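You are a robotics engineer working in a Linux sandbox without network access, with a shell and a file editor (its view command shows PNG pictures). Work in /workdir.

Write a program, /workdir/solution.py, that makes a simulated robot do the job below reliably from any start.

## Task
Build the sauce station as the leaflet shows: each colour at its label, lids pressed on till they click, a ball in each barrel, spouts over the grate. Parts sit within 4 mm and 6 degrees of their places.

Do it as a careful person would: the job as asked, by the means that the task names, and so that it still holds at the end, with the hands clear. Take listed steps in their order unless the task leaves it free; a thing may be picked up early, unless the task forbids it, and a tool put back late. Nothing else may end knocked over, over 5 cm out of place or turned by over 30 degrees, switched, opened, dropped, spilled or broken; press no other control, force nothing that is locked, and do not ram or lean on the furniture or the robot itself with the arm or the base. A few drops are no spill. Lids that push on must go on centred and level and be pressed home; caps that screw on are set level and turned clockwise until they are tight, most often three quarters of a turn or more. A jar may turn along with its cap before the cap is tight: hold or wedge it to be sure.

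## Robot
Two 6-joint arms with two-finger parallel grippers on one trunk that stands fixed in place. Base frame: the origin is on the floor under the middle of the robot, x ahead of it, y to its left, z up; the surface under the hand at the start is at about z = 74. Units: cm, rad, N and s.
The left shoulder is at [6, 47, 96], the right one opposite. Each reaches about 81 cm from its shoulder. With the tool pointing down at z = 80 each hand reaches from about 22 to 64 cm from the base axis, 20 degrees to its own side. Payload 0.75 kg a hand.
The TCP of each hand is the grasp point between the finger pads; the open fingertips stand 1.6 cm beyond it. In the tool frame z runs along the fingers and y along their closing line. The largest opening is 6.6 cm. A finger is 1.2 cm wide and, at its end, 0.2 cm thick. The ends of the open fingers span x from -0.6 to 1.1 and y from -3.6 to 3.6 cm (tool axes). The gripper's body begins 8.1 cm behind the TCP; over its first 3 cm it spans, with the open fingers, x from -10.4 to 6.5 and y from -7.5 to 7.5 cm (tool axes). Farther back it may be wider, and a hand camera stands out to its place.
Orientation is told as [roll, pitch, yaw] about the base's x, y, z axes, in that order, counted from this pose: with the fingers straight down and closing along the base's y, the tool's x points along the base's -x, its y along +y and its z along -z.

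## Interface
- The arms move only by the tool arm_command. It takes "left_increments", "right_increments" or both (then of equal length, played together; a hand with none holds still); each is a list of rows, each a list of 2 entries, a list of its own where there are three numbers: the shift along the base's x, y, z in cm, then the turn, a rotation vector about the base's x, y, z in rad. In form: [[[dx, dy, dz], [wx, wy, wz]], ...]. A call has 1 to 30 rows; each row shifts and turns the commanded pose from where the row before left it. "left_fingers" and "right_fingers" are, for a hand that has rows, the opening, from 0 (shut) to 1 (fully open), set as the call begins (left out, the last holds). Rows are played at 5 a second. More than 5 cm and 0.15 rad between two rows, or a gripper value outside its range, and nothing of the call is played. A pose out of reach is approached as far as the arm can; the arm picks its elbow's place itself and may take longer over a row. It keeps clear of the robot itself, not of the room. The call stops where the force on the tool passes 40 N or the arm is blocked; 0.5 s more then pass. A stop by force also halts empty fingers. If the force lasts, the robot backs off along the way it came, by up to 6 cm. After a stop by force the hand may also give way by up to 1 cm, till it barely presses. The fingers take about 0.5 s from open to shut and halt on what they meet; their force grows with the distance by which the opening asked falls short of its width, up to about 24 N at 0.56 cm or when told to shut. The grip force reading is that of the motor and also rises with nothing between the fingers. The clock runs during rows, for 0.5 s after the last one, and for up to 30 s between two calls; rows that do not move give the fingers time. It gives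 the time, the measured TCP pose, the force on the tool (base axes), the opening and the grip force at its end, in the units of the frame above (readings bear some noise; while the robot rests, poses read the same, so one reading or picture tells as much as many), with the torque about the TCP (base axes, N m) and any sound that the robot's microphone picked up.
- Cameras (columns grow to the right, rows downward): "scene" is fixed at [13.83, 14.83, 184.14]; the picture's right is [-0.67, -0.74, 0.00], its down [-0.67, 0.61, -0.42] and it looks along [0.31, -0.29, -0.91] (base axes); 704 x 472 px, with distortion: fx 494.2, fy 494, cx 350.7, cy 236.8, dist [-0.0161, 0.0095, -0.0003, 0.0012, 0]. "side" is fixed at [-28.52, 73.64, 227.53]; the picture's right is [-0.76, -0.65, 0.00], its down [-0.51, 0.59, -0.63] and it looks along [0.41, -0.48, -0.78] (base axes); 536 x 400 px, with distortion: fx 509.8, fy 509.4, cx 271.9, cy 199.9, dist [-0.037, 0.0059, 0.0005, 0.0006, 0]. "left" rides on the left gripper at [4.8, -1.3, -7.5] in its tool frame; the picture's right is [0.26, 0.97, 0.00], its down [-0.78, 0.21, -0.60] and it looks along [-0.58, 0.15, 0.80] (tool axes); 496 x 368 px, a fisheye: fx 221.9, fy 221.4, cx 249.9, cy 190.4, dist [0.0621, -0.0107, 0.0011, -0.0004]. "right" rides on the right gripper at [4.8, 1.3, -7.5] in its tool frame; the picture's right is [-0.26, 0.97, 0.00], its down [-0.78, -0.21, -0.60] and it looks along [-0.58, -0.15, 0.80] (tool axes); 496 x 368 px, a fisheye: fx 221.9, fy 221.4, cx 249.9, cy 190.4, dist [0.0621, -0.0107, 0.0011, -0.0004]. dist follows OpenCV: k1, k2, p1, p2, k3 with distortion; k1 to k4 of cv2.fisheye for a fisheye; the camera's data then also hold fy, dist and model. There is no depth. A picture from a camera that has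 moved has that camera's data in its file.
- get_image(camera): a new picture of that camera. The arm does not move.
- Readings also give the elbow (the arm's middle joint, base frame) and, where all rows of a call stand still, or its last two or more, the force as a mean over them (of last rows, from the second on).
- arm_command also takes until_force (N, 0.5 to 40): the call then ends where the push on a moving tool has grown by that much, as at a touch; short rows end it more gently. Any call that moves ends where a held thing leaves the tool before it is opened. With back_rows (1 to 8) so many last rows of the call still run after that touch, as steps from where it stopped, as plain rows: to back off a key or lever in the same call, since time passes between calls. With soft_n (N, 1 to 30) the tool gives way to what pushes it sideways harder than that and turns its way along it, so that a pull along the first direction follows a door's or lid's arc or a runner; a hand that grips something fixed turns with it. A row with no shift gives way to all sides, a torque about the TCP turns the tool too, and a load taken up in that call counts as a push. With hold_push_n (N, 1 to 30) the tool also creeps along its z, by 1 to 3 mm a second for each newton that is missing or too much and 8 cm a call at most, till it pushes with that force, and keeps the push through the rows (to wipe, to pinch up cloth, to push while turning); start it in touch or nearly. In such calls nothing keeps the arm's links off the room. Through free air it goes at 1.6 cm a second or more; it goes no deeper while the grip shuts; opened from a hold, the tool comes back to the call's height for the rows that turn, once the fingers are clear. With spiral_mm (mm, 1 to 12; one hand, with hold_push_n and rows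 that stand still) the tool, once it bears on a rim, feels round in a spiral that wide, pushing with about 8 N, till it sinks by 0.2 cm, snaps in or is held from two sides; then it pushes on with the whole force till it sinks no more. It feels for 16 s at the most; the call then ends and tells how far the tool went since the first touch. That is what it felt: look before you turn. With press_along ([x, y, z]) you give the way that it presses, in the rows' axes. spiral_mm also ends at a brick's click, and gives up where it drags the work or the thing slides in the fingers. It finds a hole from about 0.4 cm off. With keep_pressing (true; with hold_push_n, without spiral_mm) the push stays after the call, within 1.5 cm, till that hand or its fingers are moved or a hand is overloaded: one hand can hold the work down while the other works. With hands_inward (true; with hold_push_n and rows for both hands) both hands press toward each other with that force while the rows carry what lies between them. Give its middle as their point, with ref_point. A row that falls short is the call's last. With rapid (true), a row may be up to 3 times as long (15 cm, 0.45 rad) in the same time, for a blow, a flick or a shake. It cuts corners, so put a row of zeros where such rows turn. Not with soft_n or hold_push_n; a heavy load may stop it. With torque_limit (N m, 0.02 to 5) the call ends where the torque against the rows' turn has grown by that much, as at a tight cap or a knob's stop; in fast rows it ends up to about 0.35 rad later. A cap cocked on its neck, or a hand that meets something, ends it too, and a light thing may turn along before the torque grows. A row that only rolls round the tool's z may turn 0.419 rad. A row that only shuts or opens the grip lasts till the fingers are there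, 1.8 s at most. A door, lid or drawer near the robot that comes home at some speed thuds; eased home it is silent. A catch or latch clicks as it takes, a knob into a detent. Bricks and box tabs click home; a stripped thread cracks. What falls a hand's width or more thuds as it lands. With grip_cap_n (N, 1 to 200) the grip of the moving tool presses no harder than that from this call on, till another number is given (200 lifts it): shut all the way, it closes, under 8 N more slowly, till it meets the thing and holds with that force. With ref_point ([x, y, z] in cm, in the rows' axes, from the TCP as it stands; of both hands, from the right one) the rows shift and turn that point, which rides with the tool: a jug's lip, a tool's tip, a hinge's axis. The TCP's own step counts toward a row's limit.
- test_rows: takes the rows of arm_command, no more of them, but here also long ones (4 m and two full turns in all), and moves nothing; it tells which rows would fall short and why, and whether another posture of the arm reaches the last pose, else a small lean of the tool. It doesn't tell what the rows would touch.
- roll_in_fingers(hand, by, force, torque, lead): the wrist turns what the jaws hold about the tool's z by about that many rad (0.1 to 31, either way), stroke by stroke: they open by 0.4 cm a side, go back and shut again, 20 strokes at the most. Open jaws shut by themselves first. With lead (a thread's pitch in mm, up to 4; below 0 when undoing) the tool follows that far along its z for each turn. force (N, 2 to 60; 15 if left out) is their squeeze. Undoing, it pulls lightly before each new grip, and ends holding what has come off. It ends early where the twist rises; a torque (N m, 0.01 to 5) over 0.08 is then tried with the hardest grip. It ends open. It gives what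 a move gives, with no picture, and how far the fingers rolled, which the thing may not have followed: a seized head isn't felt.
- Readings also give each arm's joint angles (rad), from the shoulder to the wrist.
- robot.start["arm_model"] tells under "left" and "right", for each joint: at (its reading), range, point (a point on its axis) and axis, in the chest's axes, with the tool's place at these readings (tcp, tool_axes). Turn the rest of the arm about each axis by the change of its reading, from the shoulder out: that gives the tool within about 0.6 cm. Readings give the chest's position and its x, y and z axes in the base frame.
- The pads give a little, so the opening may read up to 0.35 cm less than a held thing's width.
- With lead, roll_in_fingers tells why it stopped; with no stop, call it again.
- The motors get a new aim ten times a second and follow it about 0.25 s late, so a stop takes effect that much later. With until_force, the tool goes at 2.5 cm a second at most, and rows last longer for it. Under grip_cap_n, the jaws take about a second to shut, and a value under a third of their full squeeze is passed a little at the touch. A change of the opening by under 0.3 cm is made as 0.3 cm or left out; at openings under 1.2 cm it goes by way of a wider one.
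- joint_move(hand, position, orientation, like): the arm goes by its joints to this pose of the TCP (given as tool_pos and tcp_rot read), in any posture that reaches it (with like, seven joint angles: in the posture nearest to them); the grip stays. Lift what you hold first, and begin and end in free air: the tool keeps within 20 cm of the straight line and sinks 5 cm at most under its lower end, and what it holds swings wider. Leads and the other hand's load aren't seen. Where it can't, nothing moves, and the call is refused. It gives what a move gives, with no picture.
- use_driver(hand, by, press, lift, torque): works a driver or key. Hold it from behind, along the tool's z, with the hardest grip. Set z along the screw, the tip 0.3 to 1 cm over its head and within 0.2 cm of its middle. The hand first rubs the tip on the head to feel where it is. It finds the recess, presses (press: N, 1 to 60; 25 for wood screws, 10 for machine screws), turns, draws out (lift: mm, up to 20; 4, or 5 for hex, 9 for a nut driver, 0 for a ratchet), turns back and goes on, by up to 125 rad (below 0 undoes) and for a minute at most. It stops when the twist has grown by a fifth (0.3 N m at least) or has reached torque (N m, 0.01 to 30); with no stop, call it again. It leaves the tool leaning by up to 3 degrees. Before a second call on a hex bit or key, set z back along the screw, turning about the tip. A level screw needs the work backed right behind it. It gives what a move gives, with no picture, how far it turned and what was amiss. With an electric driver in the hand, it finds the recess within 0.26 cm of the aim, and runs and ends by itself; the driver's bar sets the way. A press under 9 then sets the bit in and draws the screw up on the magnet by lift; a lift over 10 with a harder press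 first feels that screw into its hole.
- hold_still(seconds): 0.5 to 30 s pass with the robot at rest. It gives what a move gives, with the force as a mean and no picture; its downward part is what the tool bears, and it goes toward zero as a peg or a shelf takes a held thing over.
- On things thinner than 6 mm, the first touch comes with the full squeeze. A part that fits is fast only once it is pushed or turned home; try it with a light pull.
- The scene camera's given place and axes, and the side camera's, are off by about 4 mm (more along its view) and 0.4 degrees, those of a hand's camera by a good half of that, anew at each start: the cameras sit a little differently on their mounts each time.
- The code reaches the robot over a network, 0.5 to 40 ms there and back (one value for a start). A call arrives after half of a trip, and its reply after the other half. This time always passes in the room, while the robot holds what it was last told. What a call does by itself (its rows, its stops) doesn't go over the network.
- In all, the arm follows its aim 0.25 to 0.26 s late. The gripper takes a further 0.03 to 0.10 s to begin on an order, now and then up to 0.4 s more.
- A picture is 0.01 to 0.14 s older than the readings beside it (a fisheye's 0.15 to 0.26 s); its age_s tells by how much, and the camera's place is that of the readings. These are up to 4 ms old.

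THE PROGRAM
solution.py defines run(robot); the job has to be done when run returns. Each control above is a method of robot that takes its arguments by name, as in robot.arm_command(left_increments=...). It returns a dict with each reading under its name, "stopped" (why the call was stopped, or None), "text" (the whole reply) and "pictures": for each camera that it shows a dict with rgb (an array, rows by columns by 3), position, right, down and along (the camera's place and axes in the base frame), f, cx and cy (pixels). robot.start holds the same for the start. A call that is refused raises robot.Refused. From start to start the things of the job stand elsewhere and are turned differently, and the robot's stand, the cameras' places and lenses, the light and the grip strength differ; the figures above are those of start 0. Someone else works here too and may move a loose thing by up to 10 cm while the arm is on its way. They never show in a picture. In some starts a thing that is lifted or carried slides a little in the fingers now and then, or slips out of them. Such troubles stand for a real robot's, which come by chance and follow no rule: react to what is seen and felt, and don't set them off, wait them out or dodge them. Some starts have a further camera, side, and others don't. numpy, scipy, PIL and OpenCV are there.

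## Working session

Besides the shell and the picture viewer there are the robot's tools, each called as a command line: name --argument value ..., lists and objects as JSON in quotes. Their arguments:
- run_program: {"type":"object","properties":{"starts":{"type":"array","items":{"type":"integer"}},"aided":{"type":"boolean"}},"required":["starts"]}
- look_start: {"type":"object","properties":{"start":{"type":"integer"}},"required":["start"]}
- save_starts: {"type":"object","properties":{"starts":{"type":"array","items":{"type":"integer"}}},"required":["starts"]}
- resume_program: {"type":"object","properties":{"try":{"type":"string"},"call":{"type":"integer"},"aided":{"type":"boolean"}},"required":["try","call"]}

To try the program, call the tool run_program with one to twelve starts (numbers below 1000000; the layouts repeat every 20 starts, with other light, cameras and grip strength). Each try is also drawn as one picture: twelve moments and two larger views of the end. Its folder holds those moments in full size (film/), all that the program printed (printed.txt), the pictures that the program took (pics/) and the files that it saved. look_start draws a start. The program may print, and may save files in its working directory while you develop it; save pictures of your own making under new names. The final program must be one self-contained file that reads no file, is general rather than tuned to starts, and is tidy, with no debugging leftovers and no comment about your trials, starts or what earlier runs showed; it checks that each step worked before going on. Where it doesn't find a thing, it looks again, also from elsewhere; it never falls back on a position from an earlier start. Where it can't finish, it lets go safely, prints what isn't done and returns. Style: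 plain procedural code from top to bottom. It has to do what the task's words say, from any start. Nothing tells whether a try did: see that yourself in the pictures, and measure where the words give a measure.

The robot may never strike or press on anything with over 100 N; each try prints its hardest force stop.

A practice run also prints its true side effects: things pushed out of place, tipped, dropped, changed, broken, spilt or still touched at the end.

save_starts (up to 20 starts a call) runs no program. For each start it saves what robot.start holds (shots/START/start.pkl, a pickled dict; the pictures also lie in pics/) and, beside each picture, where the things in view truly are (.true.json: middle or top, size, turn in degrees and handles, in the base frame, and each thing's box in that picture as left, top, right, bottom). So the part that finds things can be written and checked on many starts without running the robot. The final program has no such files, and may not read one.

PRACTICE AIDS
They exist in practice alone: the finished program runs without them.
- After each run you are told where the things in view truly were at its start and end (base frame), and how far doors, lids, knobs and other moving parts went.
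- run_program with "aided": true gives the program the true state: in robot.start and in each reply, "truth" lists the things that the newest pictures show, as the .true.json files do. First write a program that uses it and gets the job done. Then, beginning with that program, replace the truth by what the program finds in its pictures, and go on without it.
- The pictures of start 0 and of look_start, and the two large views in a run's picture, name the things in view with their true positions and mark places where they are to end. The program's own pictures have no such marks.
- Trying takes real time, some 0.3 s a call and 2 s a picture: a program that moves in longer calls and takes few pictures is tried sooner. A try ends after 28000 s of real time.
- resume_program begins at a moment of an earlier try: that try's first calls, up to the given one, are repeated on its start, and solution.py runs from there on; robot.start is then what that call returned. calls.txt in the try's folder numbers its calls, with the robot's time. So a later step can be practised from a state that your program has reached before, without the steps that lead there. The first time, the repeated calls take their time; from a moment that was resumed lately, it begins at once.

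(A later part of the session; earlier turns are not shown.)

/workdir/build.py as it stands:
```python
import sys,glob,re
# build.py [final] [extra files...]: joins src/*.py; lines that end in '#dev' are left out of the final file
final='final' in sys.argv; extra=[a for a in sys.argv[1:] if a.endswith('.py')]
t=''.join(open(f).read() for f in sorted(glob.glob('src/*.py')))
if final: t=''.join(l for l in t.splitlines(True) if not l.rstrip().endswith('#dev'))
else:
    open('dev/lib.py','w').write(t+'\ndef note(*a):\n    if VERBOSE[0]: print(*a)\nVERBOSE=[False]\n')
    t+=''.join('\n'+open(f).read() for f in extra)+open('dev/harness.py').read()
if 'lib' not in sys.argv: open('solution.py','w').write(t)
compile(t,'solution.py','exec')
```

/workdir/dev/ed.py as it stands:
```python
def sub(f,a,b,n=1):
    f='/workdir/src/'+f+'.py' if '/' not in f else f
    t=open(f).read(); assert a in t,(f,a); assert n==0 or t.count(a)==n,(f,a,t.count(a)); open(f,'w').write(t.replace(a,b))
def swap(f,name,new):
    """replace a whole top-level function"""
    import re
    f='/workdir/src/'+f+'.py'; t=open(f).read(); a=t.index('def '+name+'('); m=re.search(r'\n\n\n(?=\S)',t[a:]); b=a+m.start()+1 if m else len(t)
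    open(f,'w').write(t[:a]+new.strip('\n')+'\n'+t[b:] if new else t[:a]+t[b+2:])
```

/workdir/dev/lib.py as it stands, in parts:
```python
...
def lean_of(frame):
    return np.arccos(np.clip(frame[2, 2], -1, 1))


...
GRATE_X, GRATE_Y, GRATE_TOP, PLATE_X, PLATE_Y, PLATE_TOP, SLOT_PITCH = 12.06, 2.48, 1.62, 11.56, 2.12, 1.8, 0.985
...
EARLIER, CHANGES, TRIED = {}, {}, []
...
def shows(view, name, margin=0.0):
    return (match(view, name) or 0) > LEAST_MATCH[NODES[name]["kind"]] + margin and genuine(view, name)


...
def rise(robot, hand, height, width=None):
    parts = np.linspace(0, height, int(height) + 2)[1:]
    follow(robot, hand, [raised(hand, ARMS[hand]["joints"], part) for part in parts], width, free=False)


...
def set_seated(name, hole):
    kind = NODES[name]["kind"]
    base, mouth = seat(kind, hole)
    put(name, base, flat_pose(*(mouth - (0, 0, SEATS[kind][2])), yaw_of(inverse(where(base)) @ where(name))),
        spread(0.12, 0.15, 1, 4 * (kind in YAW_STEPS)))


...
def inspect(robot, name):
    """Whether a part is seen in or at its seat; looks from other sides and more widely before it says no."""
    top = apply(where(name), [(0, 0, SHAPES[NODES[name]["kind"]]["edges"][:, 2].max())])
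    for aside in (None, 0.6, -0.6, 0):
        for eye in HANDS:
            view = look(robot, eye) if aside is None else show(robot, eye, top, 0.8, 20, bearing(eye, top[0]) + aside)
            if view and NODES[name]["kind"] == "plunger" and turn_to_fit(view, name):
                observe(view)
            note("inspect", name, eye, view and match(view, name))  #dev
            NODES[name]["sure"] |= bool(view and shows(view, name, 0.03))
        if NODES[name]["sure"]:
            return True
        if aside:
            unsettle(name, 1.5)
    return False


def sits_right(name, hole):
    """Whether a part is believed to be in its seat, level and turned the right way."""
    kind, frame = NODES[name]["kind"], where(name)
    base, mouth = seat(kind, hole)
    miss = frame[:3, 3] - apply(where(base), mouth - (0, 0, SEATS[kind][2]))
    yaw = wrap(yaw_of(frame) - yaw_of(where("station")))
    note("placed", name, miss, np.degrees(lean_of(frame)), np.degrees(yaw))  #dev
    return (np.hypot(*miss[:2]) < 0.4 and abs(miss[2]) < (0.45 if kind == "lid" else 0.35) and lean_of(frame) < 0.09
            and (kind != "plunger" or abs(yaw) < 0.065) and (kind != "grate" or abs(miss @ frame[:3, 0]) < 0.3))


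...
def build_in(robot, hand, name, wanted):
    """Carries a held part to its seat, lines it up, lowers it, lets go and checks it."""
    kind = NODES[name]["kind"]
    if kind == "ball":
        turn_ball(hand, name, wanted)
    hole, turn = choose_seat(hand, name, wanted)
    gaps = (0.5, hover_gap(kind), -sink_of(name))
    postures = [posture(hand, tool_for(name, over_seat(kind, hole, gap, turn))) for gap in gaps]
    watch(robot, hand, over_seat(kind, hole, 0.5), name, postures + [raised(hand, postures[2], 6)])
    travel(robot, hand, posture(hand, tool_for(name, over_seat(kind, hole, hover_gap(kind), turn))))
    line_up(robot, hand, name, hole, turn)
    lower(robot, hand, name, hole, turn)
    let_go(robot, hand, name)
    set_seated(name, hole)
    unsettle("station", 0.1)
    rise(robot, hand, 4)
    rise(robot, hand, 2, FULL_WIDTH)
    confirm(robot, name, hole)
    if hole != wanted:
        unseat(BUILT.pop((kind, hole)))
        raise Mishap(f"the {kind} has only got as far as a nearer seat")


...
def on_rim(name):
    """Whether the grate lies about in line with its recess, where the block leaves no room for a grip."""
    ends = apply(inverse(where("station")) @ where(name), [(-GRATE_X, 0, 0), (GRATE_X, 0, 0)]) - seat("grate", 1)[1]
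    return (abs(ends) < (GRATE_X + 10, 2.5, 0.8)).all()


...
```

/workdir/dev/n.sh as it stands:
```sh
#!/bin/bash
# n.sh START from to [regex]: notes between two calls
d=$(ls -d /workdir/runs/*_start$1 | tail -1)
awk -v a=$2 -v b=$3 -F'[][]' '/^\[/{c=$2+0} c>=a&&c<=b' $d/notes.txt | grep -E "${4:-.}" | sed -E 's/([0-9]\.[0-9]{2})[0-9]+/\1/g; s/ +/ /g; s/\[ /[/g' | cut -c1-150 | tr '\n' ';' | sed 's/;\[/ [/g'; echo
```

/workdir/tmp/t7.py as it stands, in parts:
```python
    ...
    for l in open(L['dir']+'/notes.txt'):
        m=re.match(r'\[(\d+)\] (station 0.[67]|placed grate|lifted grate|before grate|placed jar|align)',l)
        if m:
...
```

View /workdir/tmp/a.png

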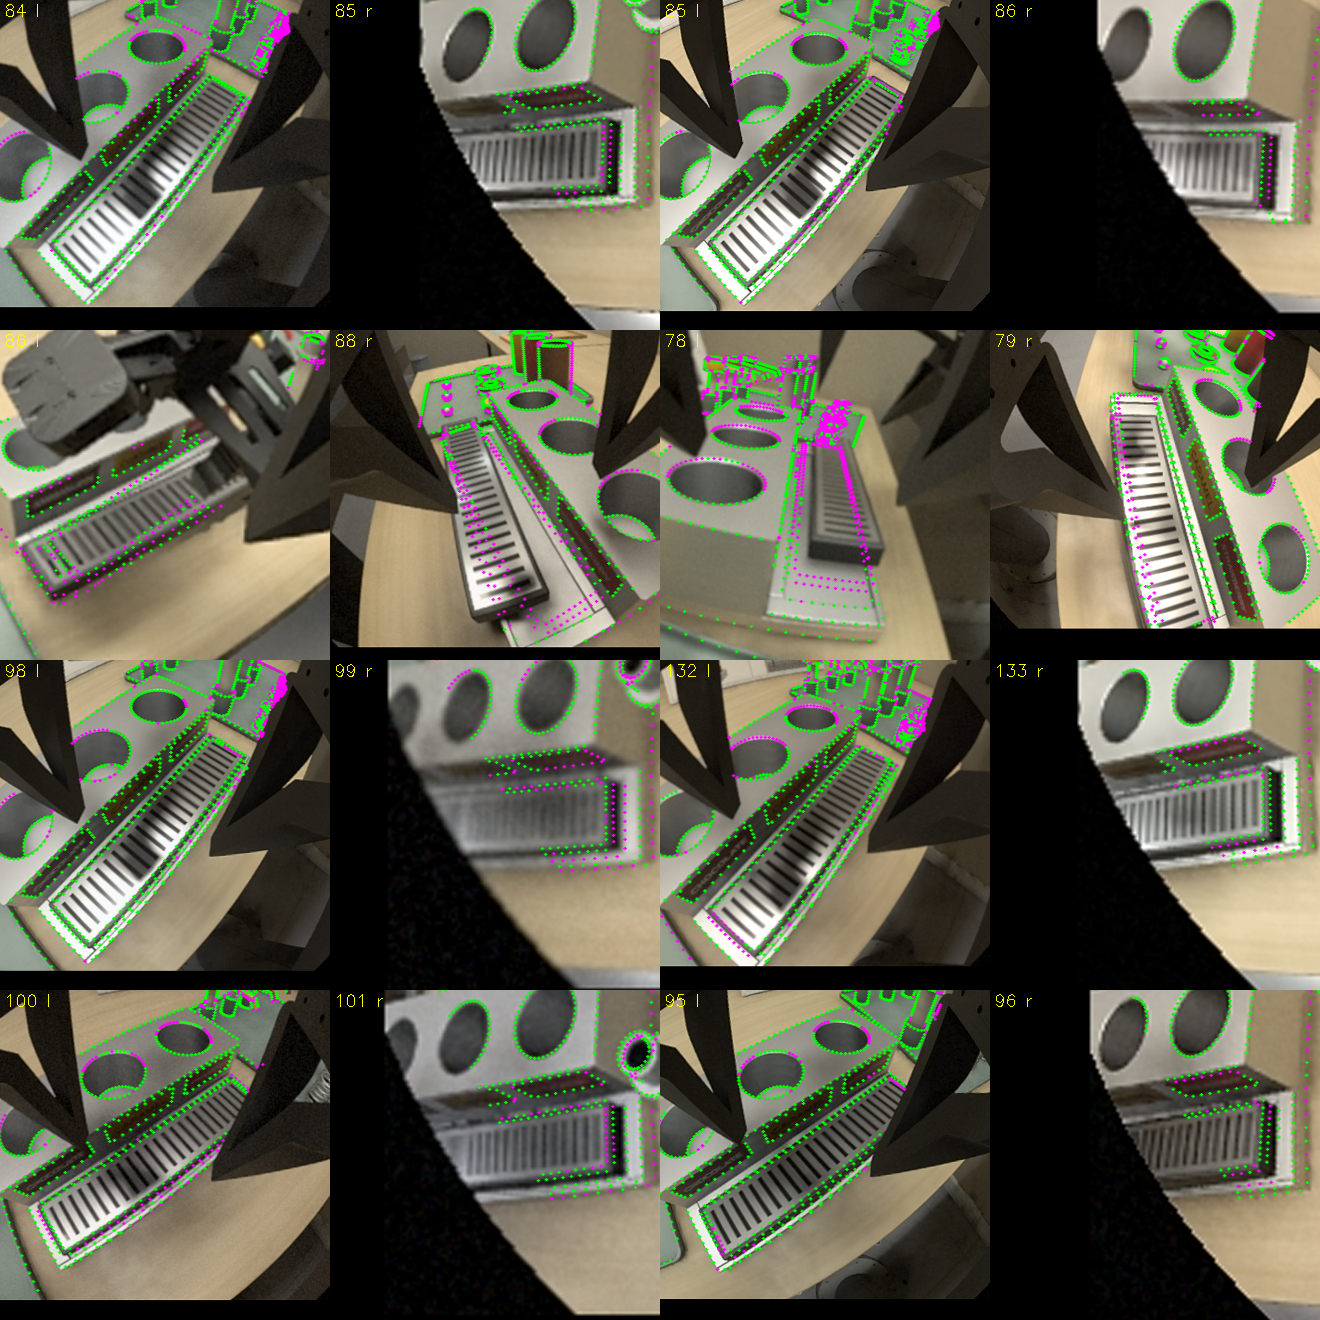

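```bash
cd /workdir && ls runs | sed 's/_start.*//' | uniq -c | tr '\n' ' '; echo; for d in runs/0{2[0-9],3[0-8]}_start*; do [ -f $d/notes.txt ] && echo "$(basename $d) $(grep -E 'inspect grate|placed grate' $d/notes.txt | sed -E 's/\[[0-9]+\] //; s/inspect grate //; s/placed grate/P/; s/([0-9]\.[0-9]{2})[0-9]+/\1/g; s/ +/ /g' | tr '\n' ';' | cut -c1-170)"; done | grep P | tail -110
```

```text
      1 002       2 003       2 004       1 005       1 006       2 007       8 008       2 009       4 010       6 011       1 012       6 013       1 014       6 018       6 019       4 020       6 021       8 022      12 023       2 024      12 025       1 026       6 027       8 028      12 029       1 030       1 031       6 032       3 033      12 034      12 035       1 036       4 037       4 038       4 039       8 040 
020_start161 left 0.6;right 0.8;P [-0.15 -0.16 0.09] 1.22 -179.98;
020_start163 left 0.88;right 0.87;P [-0.07 -0.16 -0.13] 0.69 -0.16;
020_start166 left 0.78;right 0.78;P [-0.22 -0.02 -0. ] 0.48 -179.97;
020_start171 left 0.76;right 0.62;P [ 0.03 -0.04 0.05] 1.1 -179.59;
021_start172 left 0.65;right 0.81;P [-0.18 -0.04 0.08] 1.24 -179.87;
021_start174 left 0.88;right 0.82;P [ 0.04 -0.21 -0.03] 0.35 -0.04;
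021_start177 left 0.94;right 0.86;P [ 0.02 -0.17 -0.05] 0.73 -0.02;
021_start178 left 0.82;right 0.88;P [-0.06 -0.15 -0.2 ] 0.49 -0.22;
021_start182 left 0.8;right 0.81;P [-0.17 -0.06 0.02] 0.66 -179.82;
021_start184 left 0.84;right 0.83;P [ 0.08 -0.17 -0.06] 0.65 0.07;
022_start160 left 0.79;right 0.68;P [-0.19 -0.1 0.06] 0.87 179.92;
022_start162 left 0.7;right 0.61;P [-0.04 -0.05 -0.16] 0.32 179.79;
022_start164 left 0.88;right 0.86;P [ 0.01 -0.17 -0.01] 0.83 0.03;
022_start167 left 0.86;right 0.73;P [-0.04 -0.13 -0.03] 1.26 -0.44;
022_start168 left 0.79;right 0.75;P [-0.02 0.06 0.17] 0.92 -179.66;
022_start169 left 0.81;right 0.73;P [ 0.1 -0.14 -0.07] 0.4 -0.26;
022_start173 left 0.86;right 0.8;P [ 0.07 -0.2 -0.06] 0.94 -0.1;
022_start175 left 0.85;right 0.77;P [-0.22 -0.05 -0.06] 0.3 -179.88;
023_start200 left 0.85;right 0.83;P [-0.21 0.03 -0.06] 0.63 -179.83;
023_start201 left 0.7;right 0.82;P [-0.17 -0.22 0.05] 0.89 -179.96;
023_start203 left 0.8;right 0.87;P [ 0.02 -0.17 -0.08] 0.26 -0.02;
023_start205 left 0.85;right 0.85;P [-0.21 -0.13 -0.05] 0.45 179.86;
023_start206 left 0.8;right 0.8;P [-0.18 -0.12 0. ] 1.08 179.87;
023_start210 left 0.71;right 0.73;P [-0.11 -0.38 0.16] 1.01 -179.94;
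023_start211 left 0.75;right 0.55;P [-0.03 -0.05 0.18] 0.56 -179.67;
023_start212 left 0.84;right 0.73;P [-0.24 -0.02 0.03] 0.41 -179.79;
023_start214 left 0.9;right 0.83;P [-0.03 -0.21 0.04] 0.48 -0.04;
023_start216 left 0.83;right 0.73;P [-0.18 -0.1 0.02] 0.63 179.66;
023_start217 left 0.77;right 0.73;P [ 0.05 -0.12 -0.09] 0.72 -0.26;
023_start219 left 0.83;right 0.73;P [-0.11 -0.23 0.06] 1.02 -179.61;
024_start223 left 0.89;right 0.79;P [ 0.03 -0.18 -0.07] 0.62 -0.15;
024_start225 left 0.78;right 0.75;P [-0.23 -0.08 -0.02] 1.35 -179.49;
026_start242 left 0.49;right 0.65;P [ 0.05 0.21 -0.05] 2.36 -179.37;
027_start161 left 0.83;right 0.77;P [-0.22 0.43 0.2 ] 1.12 -179.88;left 0.82;right None;P [-0.16 -0.16 -0.05] 0.75 -179.75;
027_start163 left 0.9;right 0.85;P [-0.44 -0.16 0.2 ] 1.22 0.13;left None;right 0.8;P [ 0.11 -0.03 -0.12] 0.54 -0.21;
027_start169 left 0.88;right 0.8;P [ 0.45 -0.09 0.36] 0.95 -0.34;left None;right 0.65;P [-0.03 -0.02 -0.01] 0.54 -0.02;
027_start210 left 0.74;right 0.54;P [ 0.04 -0.84 0.28] 1.86 179.61;left None;right None;left 0.78;right 0.84;P [-0.17 -0.1 0.01] 1.23 179.97;
027_start219 left 0.81;right 0.78;P [-2.5 -0.06 0.29] 1.79 0.52;left None;right 0.72;P [ 0.14 -0.12 -0.09] 0.65 0.19;
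027_start242 left 0.77;right 0.71;P [-0.23 -0.79 0.42] 0.8 -179.7;left None;right 0.58;P [-0.03 0.13 -0.08] 0.56 -179.93;
028_start161 left 0.9;right 0.83;P [-0.16 -0. -0.06] 0.89 -179.95;
028_start164 left 0.86;right 0.89;P [-0.08 -0.21 0.16] 0.49 -0.01;
028_start166 left 0.84;right 0.78;P [-0.16 0.01 -0.02] 0.23 179.86;
028_start168 left 0.84;right 0.82;P [-0.23 0.1 0.02] 0.27 -179.99;
028_start210 left 0.76;right 0.82;P [-0.16 -0.03 -0.03] 0.17 -179.77;
028_start219 left 0.92;right 0.75;P [ 0.01 -0.16 0.22] 0.19 -0.1;
028_start225 left 0.82;right 0.79;P [-0.15 0.01 -0.12] 0.4 -179.73;
028_start242 left 0.79;right 0.66;P [-0.26 1.89 0.01] 1.18 179.75;left 0.6;right 0.75;P [-0.17 -0.17 0.02] 0.69 179.74;
030_start263 left 0.87;right 0.83;P [-0. -0.19 0.02] 0.42 -0.08;
031_start263 left 0.84;right 0.79;P [ 0.13 -0.13 0. ] 0.46 -0.07;
032_start260 left 0.91;right 0.82;P [-0.18 -0.01 0.04] 0.17 -179.94;
032_start261 left 0.82;right 0.82;P [-0.15 0.03 0.06] 0.38 179.72;
032_start265 left 0.88;right 0.86;P [-0.21 -0.08 -0.01] 0.02 -179.98;
032_start266 left 0.84;right 0.84;P [-0.12 0.1 -0.03] 0.06 179.79;
032_start270 left 0.79;right 0.83;P [-0.2 -0.18 0.07] 0.07 179.84;
032_start271 left 0.75;right 0.84;P [-0.2 -0.09 0.05] 0.29 179.93;
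033_start260 left 0.89;right 0.79;P [-0.24 -0.03 0.1 ] 0.24 179.95;
033_start261 left 0.82;right 0.81;P [-0.19 -0. -0.01] 0.07 179.97;
033_start268 left 0.8;right 0.8;P [-0.13 -0. 0.1 ] 0.17 179.73;
036_start339 left 0.82;right 0.7;P [-0.15 -0.05 0.12] 0.9 -179.58;
037_start339 left 0.83;right 0.8;P [ 0.1 -0.21 0.1 ] 0.09 -0.07;
037_start340 left 0.85;right 0.78;P [-0.24 -0.06 0.13] 0.15 179.98;
037_start342 left 0.88;right 0.83;P [-0.24 -0.06 0.02] 0.16 179.98;
037_start345 left 0.79;right 0.83;P [-0.2 -0.12 0.05] 0.25 -179.87;
038_start339 left 0.88;right 0.73;P [ 0.06 -0.21 0.27] 0.43 -0.17;
038_start342 left 0.89;right 0.8;P [-0.19 -0. 0.02] 0.15 179.81;
038_start347 left 0.78;right 0.84;P [-0.2 -0.12 0. ] 0.19 -179.92;
038_start353 left 0.63;right 0.8;P [-0.16 -0.46 0.42] 0.27 3.65;
```

```bash
cd /workdir && dev/n.sh 28 99 161 'draw|placed|MISHAP|search|plan|inspect|station' ; ./py dev/see.py runs/040_start28 3 400 98:grate:15+ 110:grate:15 119:grate:15
```

```text
[99] inspect grate right 0.78 [99] placed grate [-0.26 -0.64 0.13] 3.2 177.06 [99] MISHAP grate the grate does not sit right [101] plan grate right inf 20.05 1 [101] plan grate left inf 20.05 1 [101] MISHAP grate the grate is out of reach [110] search grate right camera [1.6 1.59 1.36 1.35] [33.82 -4.94 75.29] [110] plan grate right inf 20.05 1 [110] plan grate left inf 20.05 1 [110] MISHAP grate the grate is out of reach [119] search grate right camera [1.6 1.59 1.35 1.35] [33.79 -4.91 75.5 ] [127] draw left 1 30. [0.59 -4.95 1.55] [0.59 0.64 -0.35] [128] drawn [0.18 -0.21 0.95] [6. -13. -0.9] [132] inspect grate left 1.38 [133] inspect grate right None [133] placed grate [-0.01 -0.04 0.1 ] 0.37 -179.91;
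```

View /workdir/tmp/a.png

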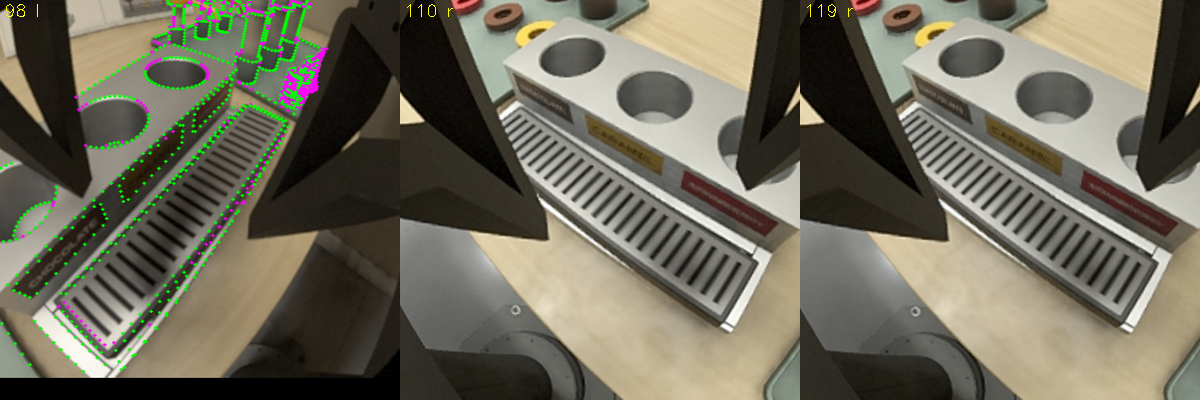

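```bash
cd /workdir && ./py - <<'E'
from ed import *
sub('i_job','(GRATE_X + 10, 2.5, 0.8)','(GRATE_X + 10, 4, 1.5)')
sub('i_job','''    rise(robot, hand, 4)
    set_seated(name, 1)
''','''    rise(robot, hand, 4)
    CHANGES.pop(name, None)
    set_seated(name, 1)
''')
sub('i_job','''shows(view, name, 0.03))''','''shows(view, name, 0.24 if name == "grate" else 0.03))''')
sub('i_job','''    return (np.hypot(*miss[:2]) < 0.4 and abs(miss[2]) < (0.45 if kind == "lid" else 0.35) and lean_of(frame) < 0.09
            and (kind != "plunger" or abs(yaw) < 0.065) and (kind != "grate" or abs(miss @ frame[:3, 0]) < 0.3))
''','''    if kind == "grate" and (abs(miss @ frame[:3, 0]) > 0.3 or abs(np.sin(yaw)) > 0.02 or lean_of(frame) > 0.055):
        return False
    return (np.hypot(*miss[:2]) < 0.4 and abs(miss[2]) < (0.45 if kind == "lid" else 0.35) and lean_of(frame) < 0.09
            and (kind != "plunger" or abs(yaw) < 0.065))
''')
E
python build.py dev/x_rim2.py
```

```text
(no output)
```

run_program --starts '[10,11,31,41,48,50,3,14,17,19]' --aided true

```text
start 10: the program ran to its end; ended at 353 s after 174 calls; force stops 0; side effects: none; picture: runs/041_start10/film.png
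truly, at the start (base frame, cm): sauce station middle [43.7, -4.5, 77.3], turned -86.0 degrees; brown sauce jar middle [48.8, 17.5, 79.4], turned -90.0 degrees; pump barrel middle [37.1, -25.5, 80.4], turned -84.0 degrees; valve ball middle [29.8, 33.2, 75.2], turned -90.0 degrees; pump spring middle [29.7, -26.8, 76.6], turned -84.0 degrees; brown plunger middle [49.1, -37.4, 79.1], turned -84.0 degrees; yellow sauce jar middle [48.8, 34.9, 79.4], turned -90.0 degrees; pump barrel middle [37.8, -32.0, 80.4], turned -84.0 degrees; valve ball middle [29.8, 26.2, 75.2], turned -90.0 degrees; pump spring middle [30.4, -33.2, 76.6], turned -84.0 degrees; yellow plunger middle [47.6, -24.3, 79.1], turned -84.0 degrees; red sauce jar middle [48.8, 26.2, 79.4], turned -90.0 degrees; pump barrel middle [38.5, -38.6, 80.4], turned -84.0 degrees; valve ball middle [29.8, 19.2, 75.2], turned -90.0 degrees; pump spring middle [31.1, -39.5, 76.6], turned -84.0 degrees; red plunger middle [48.4, -30.9, 79.1], turned -84.0 degrees
truly, at the end (base frame, cm): sauce station middle [39.1, -3.6, 77.3], turned -85.0 degrees; brown sauce jar middle [48.8, 17.5, 79.4], turned -90.0 degrees; pump barrel middle [37.0, -25.0, 80.4], turned -83.0 degrees; valve ball middle [29.8, 33.2, 75.2], turned -90.0 degrees; pump spring middle [29.6, -26.4, 76.6], turned -84.0 degrees; brown plunger middle [49.0, -36.8, 79.0], turned -85.0 degrees; yellow sauce jar middle [48.8, 34.9, 79.4], turned -90.0 degrees; pump barrel middle [37.8, -31.6, 80.4], turned -83.0 degrees; valve ball middle [29.8, 26.2, 75.2], turned -90.0 degrees; pump spring middle [30.4, -32.7, 76.6], turned -83.0 degrees; yellow plunger middle [47.6, -23.8, 79.0], turned -83.0 degrees; red sauce jar middle [48.8, 26.2, 79.4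], turned -90.0 degrees; pump barrel middle [38.5, -38.1, 80.4], turned -83.0 degrees; valve ball middle [29.8, 19.2, 75.2], turned -90.0 degrees; pump spring middle [31.1, -38.9, 76.6], turned -83.0 degrees; red plunger middle [48.3, -30.2, 79.0], turned -86.0 degrees
shift [-2.08 -1.19 -0.05]
believed [-2.09 -1.43  0.61] -2.7 0.9
mishap 81 grate the grate does not sit right
mishap 89 grate a pose is out of reach
mishap 96 grate a pose is out of reach
mishap 107 grate a pose is out of reach
mishap 115 grate a pose is out of reach
mishap 122 grate a pose is out of reach
mishap 133 grate a pose is out of reach
mishap 140 grate a pose is out of reach
mishap 147 grate a pose is out of reach
mishap 155 grate a pose is out of reach
mishap 162 grate a pose is out of reach
mishap 169 grate a pose is out of reach
Stopped because a pose is out of reach. Steps not done: grate.
calls 174 real 192 cpu 25

start 11: the program ran to its end; ended at 266 s after 115 calls; force stops 0; side effects: none; picture: runs/041_start11/film.png
truly, at the start (base frame, cm): sauce station middle [41.3, -3.7, 77.3], turned -96.0 degrees; brown sauce jar middle [56.2, 17.2, 79.4], turned -91.0 degrees; pump barrel middle [42.5, -26.6, 80.4], turned -97.0 degrees; valve ball middle [37.4, 33.1, 75.2], turned -91.0 degrees; pump spring middle [35.0, -26.2, 76.6], turned -97.0 degrees; brown plunger middle [51.4, -41.1, 79.1], turned -97.0 degrees; yellow sauce jar middle [56.4, 34.6, 79.4], turned -91.0 degrees; pump barrel middle [41.6, -33.2, 80.4], turned -97.0 degrees; valve ball middle [37.3, 26.1, 75.2], turned -91.0 degrees; pump spring middle [34.2, -32.6, 76.6], turned -97.0 degrees; yellow plunger middle [53.0, -28.0, 79.1], turned -97.0 degrees; red sauce jar middle [56.3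, 25.9, 79.4], turned -91.0 degrees; pump barrel middle [40.8, -39.7, 80.4], turned -97.0 degrees; valve ball middle [37.3, 19.1, 75.2], turned -91.0 degrees; pump spring middle [33.4, -38.9, 76.6], turned -97.0 degrees; red plunger middle [52.2, -34.5, 79.1], turned -97.0 degrees
truly, at the end (base frame, cm): sauce station middle [38.2, -3.1, 77.3], turned -83.0 degrees; brown sauce jar middle [56.2, 17.2, 79.4], turned -91.0 degrees; pump barrel middle [42.5, -26.2, 80.4], turned -97.0 degrees; valve ball middle [37.4, 33.1, 75.2], turned -91.0 degrees; pump spring middle [35.0, -25.7, 76.6], turned -97.0 degrees; brown plunger middle [51.4, -40.6, 79.0], turned -96.0 degrees; yellow sauce jar middle [56.4, 34.6, 79.4], turned -91.0 degrees; pump barrel middle [41.7, -32.7, 80.4], turned -97.0 degrees; valve ball middle [37.3, 26.1, 75.2], turned -91.0 degrees; pump spring middle [34.3, -32.0, 76.6], turned -97.0 degrees; yellow plunger middle [53.0, -27.5, 79.0], turned -96.0 degrees; red sauce jar middle [56.3, 25.9, 79.4], turned -91.0 degrees; pump barrel middle [40.9, -39.3, 80.4], turned -97.0 degrees; valve ball middle [37.3, 19.1, 75.2], turned -91.0 degrees; pump spring middle [33.5, -38.4, 76.6], turned -97.0 degrees; red plunger middle [52.2, -34.2, 79.0], turned -94.0 degrees
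shift [ 3.45 -0.93 -0.01]
believed [ 2.5  -0.83 -0.12] -1.1 5.3
mishap 70 grate the grate does not sit right
believed [ 0.88 -0.31  0.6 ] 0.9 0.4
mishap 85 grate the grate does not sit right
believed [0.6  0.06 0.35] -0.0 1.6
mishap 97 grate the grate does not sit right
believed [ 0.05  0.03 -0.06] 0.1 0.6
The sauce station is built.
calls 115 real 145 cpu 19

start 31: the program ran to its end; ended at 325 s after 140 calls; force stops 0; side effects: none; picture: runs/041_start31/film.png
truly, at the start (base frame, cm): sauce station middle [41.3, -3.7, 77.3], turned -96.0 degrees; brown sauce jar middle [56.2, 17.2, 79.4], turned -91.0 degrees; pump barrel middle [42.5, -26.6, 80.4], turned -97.0 degrees; valve ball middle [37.4, 33.1, 75.2], turned -91.0 degrees; pump spring middle [35.0, -26.2, 76.6], turned -97.0 degrees; brown plunger middle [51.4, -41.1, 79.1], turned -97.0 degrees; yellow sauce jar middle [56.4, 34.6, 79.4], turned -91.0 degrees; pump barrel middle [41.6, -33.2, 80.4], turned -97.0 degrees; valve ball middle [37.3, 26.1, 75.2], turned -91.0 degrees; pump spring middle [34.2, -32.6, 76.6], turned -97.0 degrees; yellow plunger middle [53.0, -28.0, 79.1], turned -97.0 degrees; red sauce jar middle [56.3, 25.9, 79.4], turned -91.0 degrees; pump barrel middle [40.8, -39.7, 80.4], turned -97.0 degrees; valve ball middle [37.3, 19.1, 75.2], turned -91.0 degrees; pump spring middle [33.4, -38.9, 76.6], turned -97.0 degrees; red plunger middle [52.2, -34.5, 79.1], turned -97.0 degrees
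truly, at the end (base frame, cm): sauce station middle [37.9, -2.8, 77.3], turned -84.0 degrees; brown sauce jar middle [56.2, 17.2, 79.4], turned -91.0 degrees; pump barrel middle [42.5, -26.2, 80.4], turned -98.0 degrees; valve ball middle [37.4, 33.1, 75.2], turned -91.0 degrees; pump spring middle [35.1, -25.7, 76.6], turned -97.0 degrees; brown plunger middle [51.4, -40.6, 79.0], turned -98.0 degrees; yellow sauce jar middle [56.4, 34.6, 79.4], turned -91.0 degrees; pump barrel middle [41.7, -32.7, 80.4], turned -98.0 degrees; valve ball middle [37.3, 26.1, 75.2], turned -91.0 degrees; pump spring middle [34.3, -32.1, 76.6], turned -97.0 degrees; yellow plunger middle [53.0, -27.6, 79.0], turned -96.0 degrees; red sauce jar middle [56.3, 25.9, 79.4], turned -91.0 degrees; pump barrel middle [40.9, -39.3, 80.4], turned -98.0 degrees; valve ball middle [37.3, 19.1, 75.2], turned -91.0 degrees; pump spring middle [33.5, -38.4, 76.6], turned -97.0 degrees; red plunger middle [52.2, -34.1, 79.0], turned -96.0 degrees
shift [-2.99 -1.16  0.06]
believed [ 0.07 -1.42  0.23] 1.0 6.5
mishap 121 grate the grate does not sit right
believed [-0.03  0.08 -0.05] 0.1 0.6
The sauce station is built.
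calls 140 real 187 cpu 24

start 41: the program ran to its end; ended at 271 s after 122 calls; force stops 0; side effects: none; picture: runs/041_start41/film.png
truly, at the start (base frame, cm): sauce station middle [43.6, -4.4, 77.3], turned -88.0 degrees; brown sauce jar middle [53.8, 17.5, 79.4], turned -90.0 degrees; pump barrel middle [40.7, -24.7, 80.4], turned -87.0 degrees; valve ball middle [34.8, 33.2, 75.2], turned -90.0 degrees; pump spring middle [33.2, -25.7, 76.6], turned -87.0 degrees; brown plunger middle [52.0, -37.3, 79.1], turned -87.0 degrees; yellow sauce jar middle [53.8, 34.9, 79.4], turned -90.0 degrees; pump barrel middle [41.0, -31.3, 80.4], turned -87.0 degrees; valve ball middle [34.8, 26.2, 75.2], turned -90.0 degrees; pump spring middle [33.5, -32.1, 76.6], turned -87.0 degrees; yellow plunger middle [51.3, -24.1, 79.1], turned -87.0 degrees; red sauce jar middle [53.8, 26.2, 79.4], turned -90.0 degrees; pump barrel middle [41.4, -37.9, 80.4], turned -87.0 degrees; valve ball middle [34.8, 19.2, 75.2], turned -90.0 degrees; pump spring middle [33.9, -38.4, 76.6], turned -87.0 degrees; red plunger middle [51.6, -30.7, 79.1], turned -87.0 degrees
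truly, at the end (base frame, cm): sauce station middle [38.9, -3.3, 77.3], turned -88.0 degrees; brown sauce jar middle [53.8, 17.5, 79.4], turned -90.0 degrees; pump barrel middle [40.7, -24.3, 80.4], turned -87.0 degrees; valve ball middle [34.8, 33.2, 75.2], turned -90.0 degrees; pump spring middle [33.2, -25.3, 76.6], turned -87.0 degrees; brown plunger middle [52.0, -36.8, 79.0], turned -88.0 degrees; yellow sauce jar middle [53.8, 34.9, 79.4], turned -90.0 degrees; pump barrel middle [41.0, -30.9, 80.4], turned -87.0 degrees; valve ball middle [34.8, 26.2, 75.2], turned -90.0 degrees; pump spring middle [33.6, -31.7, 76.6], turned -87.0 degrees; yellow plunger middle [51.3, -23.7, 79.0], turned -86.0 degrees; red sauce jar middle [53.8, 26.2, 79.4], turned -90.0 degrees; pump barrel middle [41.4, -37.5, 80.4], turned -87.0 degrees; valve ball middle [34.8, 19.2, 75.2], turned -90.0 degrees; pump spring middle [34.0, -38.1, 76.6], turned -87.0 degrees; red plunger middle [51.6, -30.3, 79.0], turned -86.0 degrees
shift [-0.67 -0.33 -0.06]
believed [-0.68 -0.32  0.39] -1.5 1.1
mishap 90 grate the grate does not sit right
believed [ 0.09 -0.07 -0.22] -1.6 3.9
mishap 105 grate the grate does not sit right
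believed [-0.16 -0.18 -0.09] 0.3 1.1
The sauce station is built.
calls 122 real 160 cpu 22

start 48: the program ran to its end; ended at 335 s after 143 calls; force stops 0; side effects: none; picture: runs/041_start48/film.png
truly, at the start (base frame, cm): sauce station middle [46.7, -3.8, 77.3], turned -89.0 degrees; brown sauce jar middle [54.3, 16.9, 79.4], turned -89.0 degrees; pump barrel middle [42.4, -26.5, 80.4], turned -94.0 degrees; valve ball middle [35.0, 32.3, 75.2], turned -89.0 degrees; pump spring middle [34.8, -26.5, 76.6], turned -94.0 degrees; brown plunger middle [52.1, -40.4, 79.1], turned -94.0 degrees; yellow sauce jar middle [54.0, 34.3, 79.4], turned -89.0 degrees; pump barrel middle [41.9, -33.1, 80.4], turned -94.0 degrees; valve ball middle [35.1, 25.3, 75.2], turned -89.0 degrees; pump spring middle [34.4, -32.9, 76.6], turned -94.0 degrees; yellow plunger middle [53.0, -27.2, 79.1], turned -94.0 degrees; red sauce jar middle [54.1, 25.6, 79.4], turned -89.0 degrees; pump barrel middle [41.5, -39.7, 80.4], turned -94.0 degrees; valve ball middle [35.2, 18.3, 75.2], turned -89.0 degrees; pump spring middle [34.0, -39.3, 76.6], turned -94.0 degrees; red plunger middle [52.5, -33.8, 79.1], turned -94.0 degrees
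truly, at the end (base frame, cm): sauce station middle [36.9, -3.8, 77.3], turned -90.0 degrees; brown sauce jar middle [54.3, 16.9, 79.4], turned -89.0 degrees; pump barrel middle [42.4, -26.0, 80.4], turned -94.0 degrees; valve ball middle [35.0, 32.3, 75.2], turned -89.0 degrees; pump spring middle [34.9, -26.0, 76.6], turned -94.0 degrees; brown plunger middle [52.2, -39.9, 79.0], turned -93.0 degrees; yellow sauce jar middle [54.0, 34.3, 79.4], turned -89.0 degrees; pump barrel middle [42.0, -32.6, 80.4], turned -94.0 degrees; valve ball middle [35.1, 25.3, 75.2], turned -89.0 degrees; pump spring middle [34.5, -32.4, 76.6], turned -94.0 degrees; yellow plunger middle [53.0, -26.8, 79.0], turned -92.0 degrees; red sauce jar middle [54.1, 25.6, 79.4], turned -89.0 degrees; pump barrel middle [41.6, -39.2, 80.4], turned -94.0 degrees; valve ball middle [35.2, 18.3, 75.2], turned -89.0 degrees; pump spring middle [34.1, -38.8, 76.6], turned -94.0 degrees; red plunger middle [52.6, -33.3, 79.0], turned -93.0 degrees
shift [ 1.23 -1.17 -0.04]
believed [ 0.45 -1.31 -0.13] -2.3 7.0
mishap 85 grate the grate does not sit right
mishap 87 grate the grate is out of reach
believed [ 0.46 -0.07  0.44] 2.6 0.4
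mishap 112 grate the grate does not sit right
believed [ 0.5  -0.04  0.24] 1.0 0.9
mishap 126 grate the grate does not sit right
believed [-0.13 -0.17 -0.01] 0.3 0.8
The sauce station is built.
calls 143 real 186 cpu 28

start 50: the program ran to its end; ended at 281 s after 121 calls; force stops 0; side effects: none; picture: runs/041_start50/film.png
truly, at the start (base frame, cm): sauce station middle [43.7, -4.5, 77.3], turned -86.0 degrees; brown sauce jar middle [48.8, 17.5, 79.4], turned -90.0 degrees; pump barrel middle [37.1, -25.5, 80.4], turned -84.0 degrees; valve ball middle [29.8, 33.2, 75.2], turned -90.0 degrees; pump spring middle [29.7, -26.8, 76.6], turned -84.0 degrees; brown plunger middle [49.1, -37.4, 79.1], turned -84.0 degrees; yellow sauce jar middle [48.8, 34.9, 79.4], turned -90.0 degrees; pump barrel middle [37.8, -32.0, 80.4], turned -84.0 degrees; valve ball middle [29.8, 26.2, 75.2], turned -90.0 degrees; pump spring middle [30.4, -33.2, 76.6], turned -84.0 degrees; yellow plunger middle [47.6, -24.3, 79.1], turned -84.0 degrees; red sauce jar middle [48.8, 26.2, 79.4], turned -90.0 degrees; pump barrel middle [38.5, -38.6, 80.4], turned -84.0 degrees; valve ball middle [29.8, 19.2, 75.2], turned -90.0 degrees; pump spring middle [31.1, -39.5, 76.6], turned -84.0 degrees; red plunger middle [48.4, -30.9, 79.1], turned -84.0 degrees
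truly, at the end (base frame, cm): sauce station middle [38.8, -3.5, 77.3], turned -85.0 degrees; brown sauce jar middle [48.8, 17.5, 79.4], turned -90.0 degrees; pump barrel middle [37.1, -25.0, 80.4], turned -84.0 degrees; valve ball middle [29.8, 33.2, 75.2], turned -90.0 degrees; pump spring middle [29.7, -26.2, 76.6], turned -83.0 degrees; brown plunger middle [49.1, -36.7, 79.0], turned -87.0 degrees; yellow sauce jar middle [48.8, 34.9, 79.4], turned -90.0 degrees; pump barrel middle [37.8, -31.5, 80.4], turned -84.0 degrees; valve ball middle [29.8, 26.2, 75.2], turned -90.0 degrees; pump spring middle [30.4, -32.6, 76.6], turned -83.0 degrees; yellow plunger middle [47.6, -23.6, 79.0], turned -85.0 degrees; red sauce jar middle [48.8, 26.2, 79.4], turned -90.0 degrees; pump barrel middle [38.6, -38.1, 80.4], turned -84.0 degrees; valve ball middle [29.8, 19.2, 75.2], turned -90.0 degrees; pump spring middle [31.1, -38.9, 76.6], turned -83.0 degrees; red plunger middle [48.3, -30.0, 79.0], turned -88.0 degrees
shift [-2.97 -1.19  0.07]
believed [-0.1  -1.32  0.11] 1.9 7.1
mishap 84 grate the grate does not sit right
believed [ 0.16  0.21 -0.36] -0.0 1.2
mishap 102 grate the grate does not sit right
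believed [-0.12 -0.05 -0.12] -0.5 0.4
The sauce station is built.
calls 121 real 162 cpu 22

start 3: the program ran to its end; ended at 460 s after 199 calls; force stops 1, the hardest at 40 N; side effects: none; picture: runs/041_start3/film.png
truly, at the start (base frame, cm): sauce station middle [53.5, -4.0, 77.3], turned 84.0 degrees; brown sauce jar middle [60.5, 18.4, 79.4], turned -90.0 degrees; pump barrel middle [44.9, -24.5, 80.4], turned -90.0 degrees; valve ball middle [41.5, 34.1, 75.2], turned -90.0 degrees; pump spring middle [37.4, -25.0, 76.6], turned -90.0 degrees; brown plunger middle [55.6, -37.6, 79.1], turned -90.0 degrees; yellow sauce jar middle [60.5, 35.8, 79.4], turned -90.0 degrees; pump barrel middle [45.0, -31.1, 80.4], turned -90.0 degrees; valve ball middle [41.5, 27.1, 75.2], turned -90.0 degrees; pump spring middle [37.5, -31.4, 76.6], turned -90.0 degrees; yellow plunger middle [55.5, -24.4, 79.1], turned -90.0 degrees; red sauce jar middle [60.5, 27.1, 79.4], turned -90.0 degrees; pump barrel middle [45.0, -37.7, 80.4], turned -90.0 degrees; valve ball middle [41.5, 20.1, 75.2], turned -90.0 degrees; pump spring middle [37.5, -37.8, 76.6], turned -90.0 degrees; red plunger middle [55.6, -31.0, 79.1], turned -90.0 degrees
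truly, at the end (base frame, cm): sauce station middle [44.8, -4.4, 77.3], turned -4.0 degrees; brown sauce jar middle [60.5, 18.4, 79.4], turned -90.0 degrees; pump barrel middle [44.9, -24.0, 80.4], turned -89.0 degrees; valve ball middle [41.5, 34.1, 75.2], turned -90.0 degrees; pump spring middle [37.4, -24.4, 76.6], turned -90.0 degrees; brown plunger middle [55.6, -36.8, 79.0], turned -94.0 degrees; yellow sauce jar middle [60.5, 35.8, 79.4], turned -90.0 degrees; pump barrel middle [45.0, -30.6, 80.4], turned -90.0 degrees; valve ball middle [41.5, 27.1, 75.2], turned -90.0 degrees; pump spring middle [37.5, -30.9, 76.6], turned -90.0 degrees; yellow plunger middle [55.5, -23.9, 79.0], turned -90.0 degrees; red sauce jar middle [60.5, 27.1, 79.4], turned -90.0 degrees; pump barrel middle [45.0, -37.2, 80.4], turned -90.0 degrees; valve ball middle [41.5, 20.1, 75.2], turned -90.0 degrees; pump spring middle [37.5, -37.3, 76.6], turned -90.0 degrees; red plunger middle [55.5, -30.3, 79.0], turned -93.0 degrees
shift [ 0.95 -0.96  0.  ]
believed [-0.45 -1.21  0.63] 0.1 1.8
mishap 150 grate the grate does not sit right
believed [0.33 0.21 0.34] 3.1 0.8
mishap 164 grate the grate does not sit right
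believed [ 0.12 -0.29  0.13] 0.8 6.4
mishap 177 grate the grate does not sit right
believed [-0.03  0.    0.02] 0.2 1.3
The sauce station is built.
calls 199 real 232 cpu 26

start 14: the program ran to its end; ended at 325 s after 156 calls; force stops 0; side effects: none; picture: runs/041_start14/film.png
truly, at the start (base frame, cm): sauce station middle [49.7, -3.6, 77.3], turned 37.0 degrees; brown sauce jar middle [53.8, 17.5, 79.4], turned -90.0 degrees; pump barrel middle [39.8, -26.1, 80.4], turned -92.0 degrees; valve ball middle [34.8, 33.2, 75.2], turned -90.0 degrees; pump spring middle [32.2, -26.4, 76.6], turned -92.0 degrees; brown plunger middle [50.0, -39.6, 79.1], turned -92.0 degrees; yellow sauce jar middle [53.8, 34.9, 79.4], turned -90.0 degrees; pump barrel middle [39.6, -32.7, 80.4], turned -92.0 degrees; valve ball middle [34.8, 26.2, 75.2], turned -90.0 degrees; pump spring middle [32.1, -32.8, 76.6], turned -92.0 degrees; yellow plunger middle [50.4, -26.4, 79.1], turned -92.0 degrees; red sauce jar middle [53.8, 26.2, 79.4], turned -90.0 degrees; pump barrel middle [39.4, -39.3, 80.4], turned -92.0 degrees; valve ball middle [34.8, 19.2, 75.2], turned -90.0 degrees; pump spring middle [31.9, -39.2, 76.6], turned -92.0 degrees; red plunger middle [50.2, -33.0, 79.1], turned -92.0 degrees
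truly, at the end (base frame, cm): sauce station middle [41.7, -0.4, 77.3], turned -9.0 degrees; brown sauce jar middle [53.8, 17.5, 79.4], turned -90.0 degrees; pump barrel middle [39.7, -25.7, 80.4], turned -90.0 degrees; valve ball middle [34.8, 33.2, 75.2], turned -90.0 degrees; pump spring middle [32.2, -26.0, 76.6], turned -91.0 degrees; brown plunger middle [49.9, -39.0, 79.0], turned -93.0 degrees; yellow sauce jar middle [53.8, 34.9, 79.4], turned -90.0 degrees; pump barrel middle [39.5, -32.3, 80.4], turned -90.0 degrees; valve ball middle [34.8, 26.2, 75.2], turned -90.0 degrees; pump spring middle [32.0, -32.3, 76.6], turned -91.0 degrees; yellow plunger middle [50.3, -25.8, 79.0], turned -95.0 degrees; red sauce jar middle [53.8, 26.2, 79.4], turned -90.0 degrees; pump barrel middle [39.4, -38.9, 80.4], turned -91.0 degrees; valve ball middle [34.8, 19.2, 75.2], turned -90.0 degrees; pump spring middle [31.9, -38.7, 76.6], turned -92.0 degrees; red plunger middle [50.1, -32.4, 79.0], turned -93.0 degrees
shift [-2.18 -0.16 -0.05]
believed [-0.92 -0.26  0.15] -2.2 1.7
mishap 95 grate the grate does not sit right
mishap 105 grate a pose is out of reach
mishap 112 grate a pose is out of reach
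believed [-0.61 -0.61  0.17] -1.1 2.2
mishap 125 grate the grate does not sit right
believed [-0.34 -0.57  0.23] -1.4 1.7
mishap 138 grate the grate does not sit right
believed [ 0.09 -0.15 -0.14] -0.1 0.2
The sauce station is built.
calls 156 real 181 cpu 21

start 17: the program ran to its end; ended at 339 s after 143 calls; force stops 0; side effects: none; picture: runs/041_start17/film.png
truly, at the start (base frame, cm): sauce station middle [49.6, -2.9, 77.3], turned 14.0 degrees; brown sauce jar middle [54.0, 17.8, 79.4], turned -91.0 degrees; pump barrel middle [42.3, -22.7, 80.4], turned -89.0 degrees; valve ball middle [35.3, 33.9, 75.2], turned -91.0 degrees; pump spring middle [34.8, -23.4, 76.6], turned -89.0 degrees; brown plunger middle [53.2, -35.7, 79.1], turned -89.0 degrees; yellow sauce jar middle [54.4, 35.2, 79.4], turned -91.0 degrees; pump barrel middle [42.4, -29.3, 80.4], turned -89.0 degrees; valve ball middle [35.2, 26.9, 75.2], turned -91.0 degrees; pump spring middle [34.9, -29.8, 76.6], turned -89.0 degrees; yellow plunger middle [52.9, -22.5, 79.1], turned -89.0 degrees; red sauce jar middle [54.2, 26.5, 79.4], turned -91.0 degrees; pump barrel middle [42.5, -35.9, 80.4], turned -89.0 degrees; valve ball middle [35.1, 19.9, 75.2], turned -91.0 degrees; pump spring middle [35.0, -36.2, 76.6], turned -89.0 degrees; red plunger middle [53.0, -29.1, 79.1], turned -89.0 degrees
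truly, at the end (base frame, cm): sauce station middle [44.7, -4.6, 77.3], turned -4.0 degrees; brown sauce jar middle [54.0, 17.8, 79.4], turned -91.0 degrees; pump barrel middle [42.1, -22.2, 80.4], turned -87.0 degrees; valve ball middle [35.3, 33.9, 75.2], turned -91.0 degrees; pump spring middle [34.6, -23.0, 76.6], turned -89.0 degrees; brown plunger middle [53.0, -35.1, 79.0], turned -90.0 degrees; yellow sauce jar middle [54.4, 35.2, 79.4], turned -91.0 degrees; pump barrel middle [42.3, -28.8, 80.4], turned -87.0 degrees; valve ball middle [35.2, 26.9, 75.2], turned -91.0 degrees; pump spring middle [34.8, -29.4, 76.6], turned -89.0 degrees; yellow plunger middle [52.7, -21.8, 79.0], turned -90.0 degrees; red sauce jar middle [54.2, 26.5, 79.4], turned -91.0 degrees; pump barrel middle [42.5, -35.4, 80.4], turned -87.0 degrees; valve ball middle [35.1, 19.9, 75.2], turned -91.0 degrees; pump spring middle [35.0, -35.7, 76.6], turned -89.0 degrees; red plunger middle [52.9, -28.5, 79.0], turned -89.0 degrees
shift [ 2.27 -0.21  0.01]
mishap 75 grate the grate is not where it was
believed [ 2.32 -0.13  0.17] -1.0 1.3
mishap 112 grate the grate does not sit right
believed [0.48 0.07 0.24] 0.1 1.8
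mishap 124 grate the grate does not sit right
believed [-0.16 -0.01 -0.02] -0.1 0.5
The sauce station is built.
calls 143 real 183 cpu 25

start 19: the program ran to its end; ended at 371 s after 166 calls; force stops 0; side effects: none; picture: runs/041_start19/film.png
truly, at the start (base frame, cm): sauce station middle [55.5, -3.9, 77.3], turned -44.0 degrees; brown sauce jar middle [58.8, 17.5, 79.4], turned -90.0 degrees; pump barrel middle [47.7, -25.0, 80.4], turned -87.0 degrees; valve ball middle [39.8, 33.2, 75.2], turned -90.0 degrees; pump spring middle [40.2, -25.9, 76.6], turned -87.0 degrees; brown plunger middle [59.0, -37.6, 79.1], turned -87.0 degrees; yellow sauce jar middle [58.8, 34.9, 79.4], turned -90.0 degrees; pump barrel middle [48.0, -31.6, 80.4], turned -87.0 degrees; valve ball middle [39.8, 26.2, 75.2], turned -90.0 degrees; pump spring middle [40.6, -32.3, 76.6], turned -87.0 degrees; yellow plunger middle [58.3, -24.4, 79.1], turned -87.0 degrees; red sauce jar middle [58.8, 26.2, 79.4], turned -90.0 degrees; pump barrel middle [48.4, -38.2, 80.4], turned -87.0 degrees; valve ball middle [39.8, 19.2, 75.2], turned -90.0 degrees; pump spring middle [40.9, -38.7, 76.6], turned -87.0 degrees; red plunger middle [58.6, -31.0, 79.1], turned -87.0 degrees
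truly, at the end (base frame, cm): sauce station middle [47.1, -6.2, 77.3], turned -3.0 degrees; brown sauce jar middle [58.8, 17.5, 79.4], turned -90.0 degrees; pump barrel middle [47.7, -24.6, 80.4], turned -87.0 degrees; valve ball middle [39.8, 33.2, 75.2], turned -90.0 degrees; pump spring middle [40.2, -25.5, 76.6], turned -87.0 degrees; brown plunger middle [59.0, -37.2, 79.0], turned -87.0 degrees; yellow sauce jar middle [58.8, 34.9, 79.4], turned -90.0 degrees; pump barrel middle [48.0, -31.2, 80.4], turned -87.0 degrees; valve ball middle [39.8, 26.2, 75.2], turned -90.0 degrees; pump spring middle [40.6, -31.9, 76.6], turned -87.0 degrees; yellow plunger middle [58.3, -24.0, 79.0], turned -86.0 degrees; red sauce jar middle [58.8, 26.2, 79.4], turned -90.0 degrees; pump barrel middle [48.4, -37.8, 80.4], turned -87.0 degrees; valve ball middle [39.8, 19.2, 75.2], turned -90.0 degrees; pump spring middle [41.0, -38.2, 76.6], turned -87.0 degrees; red plunger middle [58.7, -30.7, 79.0], turned -85.0 degrees
shift [ 1.11 -0.92  0.  ]
believed [-0.   -1.    0.87] 1.9 2.2
mishap 120 grate the grate does not sit right
believed [ 0.32 -1.15  0.02] -3.2 10.4
mishap 132 grate the grate does not sit right
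believed [-0.13 -0.43  0.18] -0.4 6.4
mishap 148 grate the grate does not sit right
believed [ 0.17  0.14 -0.1 ] -0.1 0.1
The sauce station is built.
calls 166 real 203 cpu 23
```

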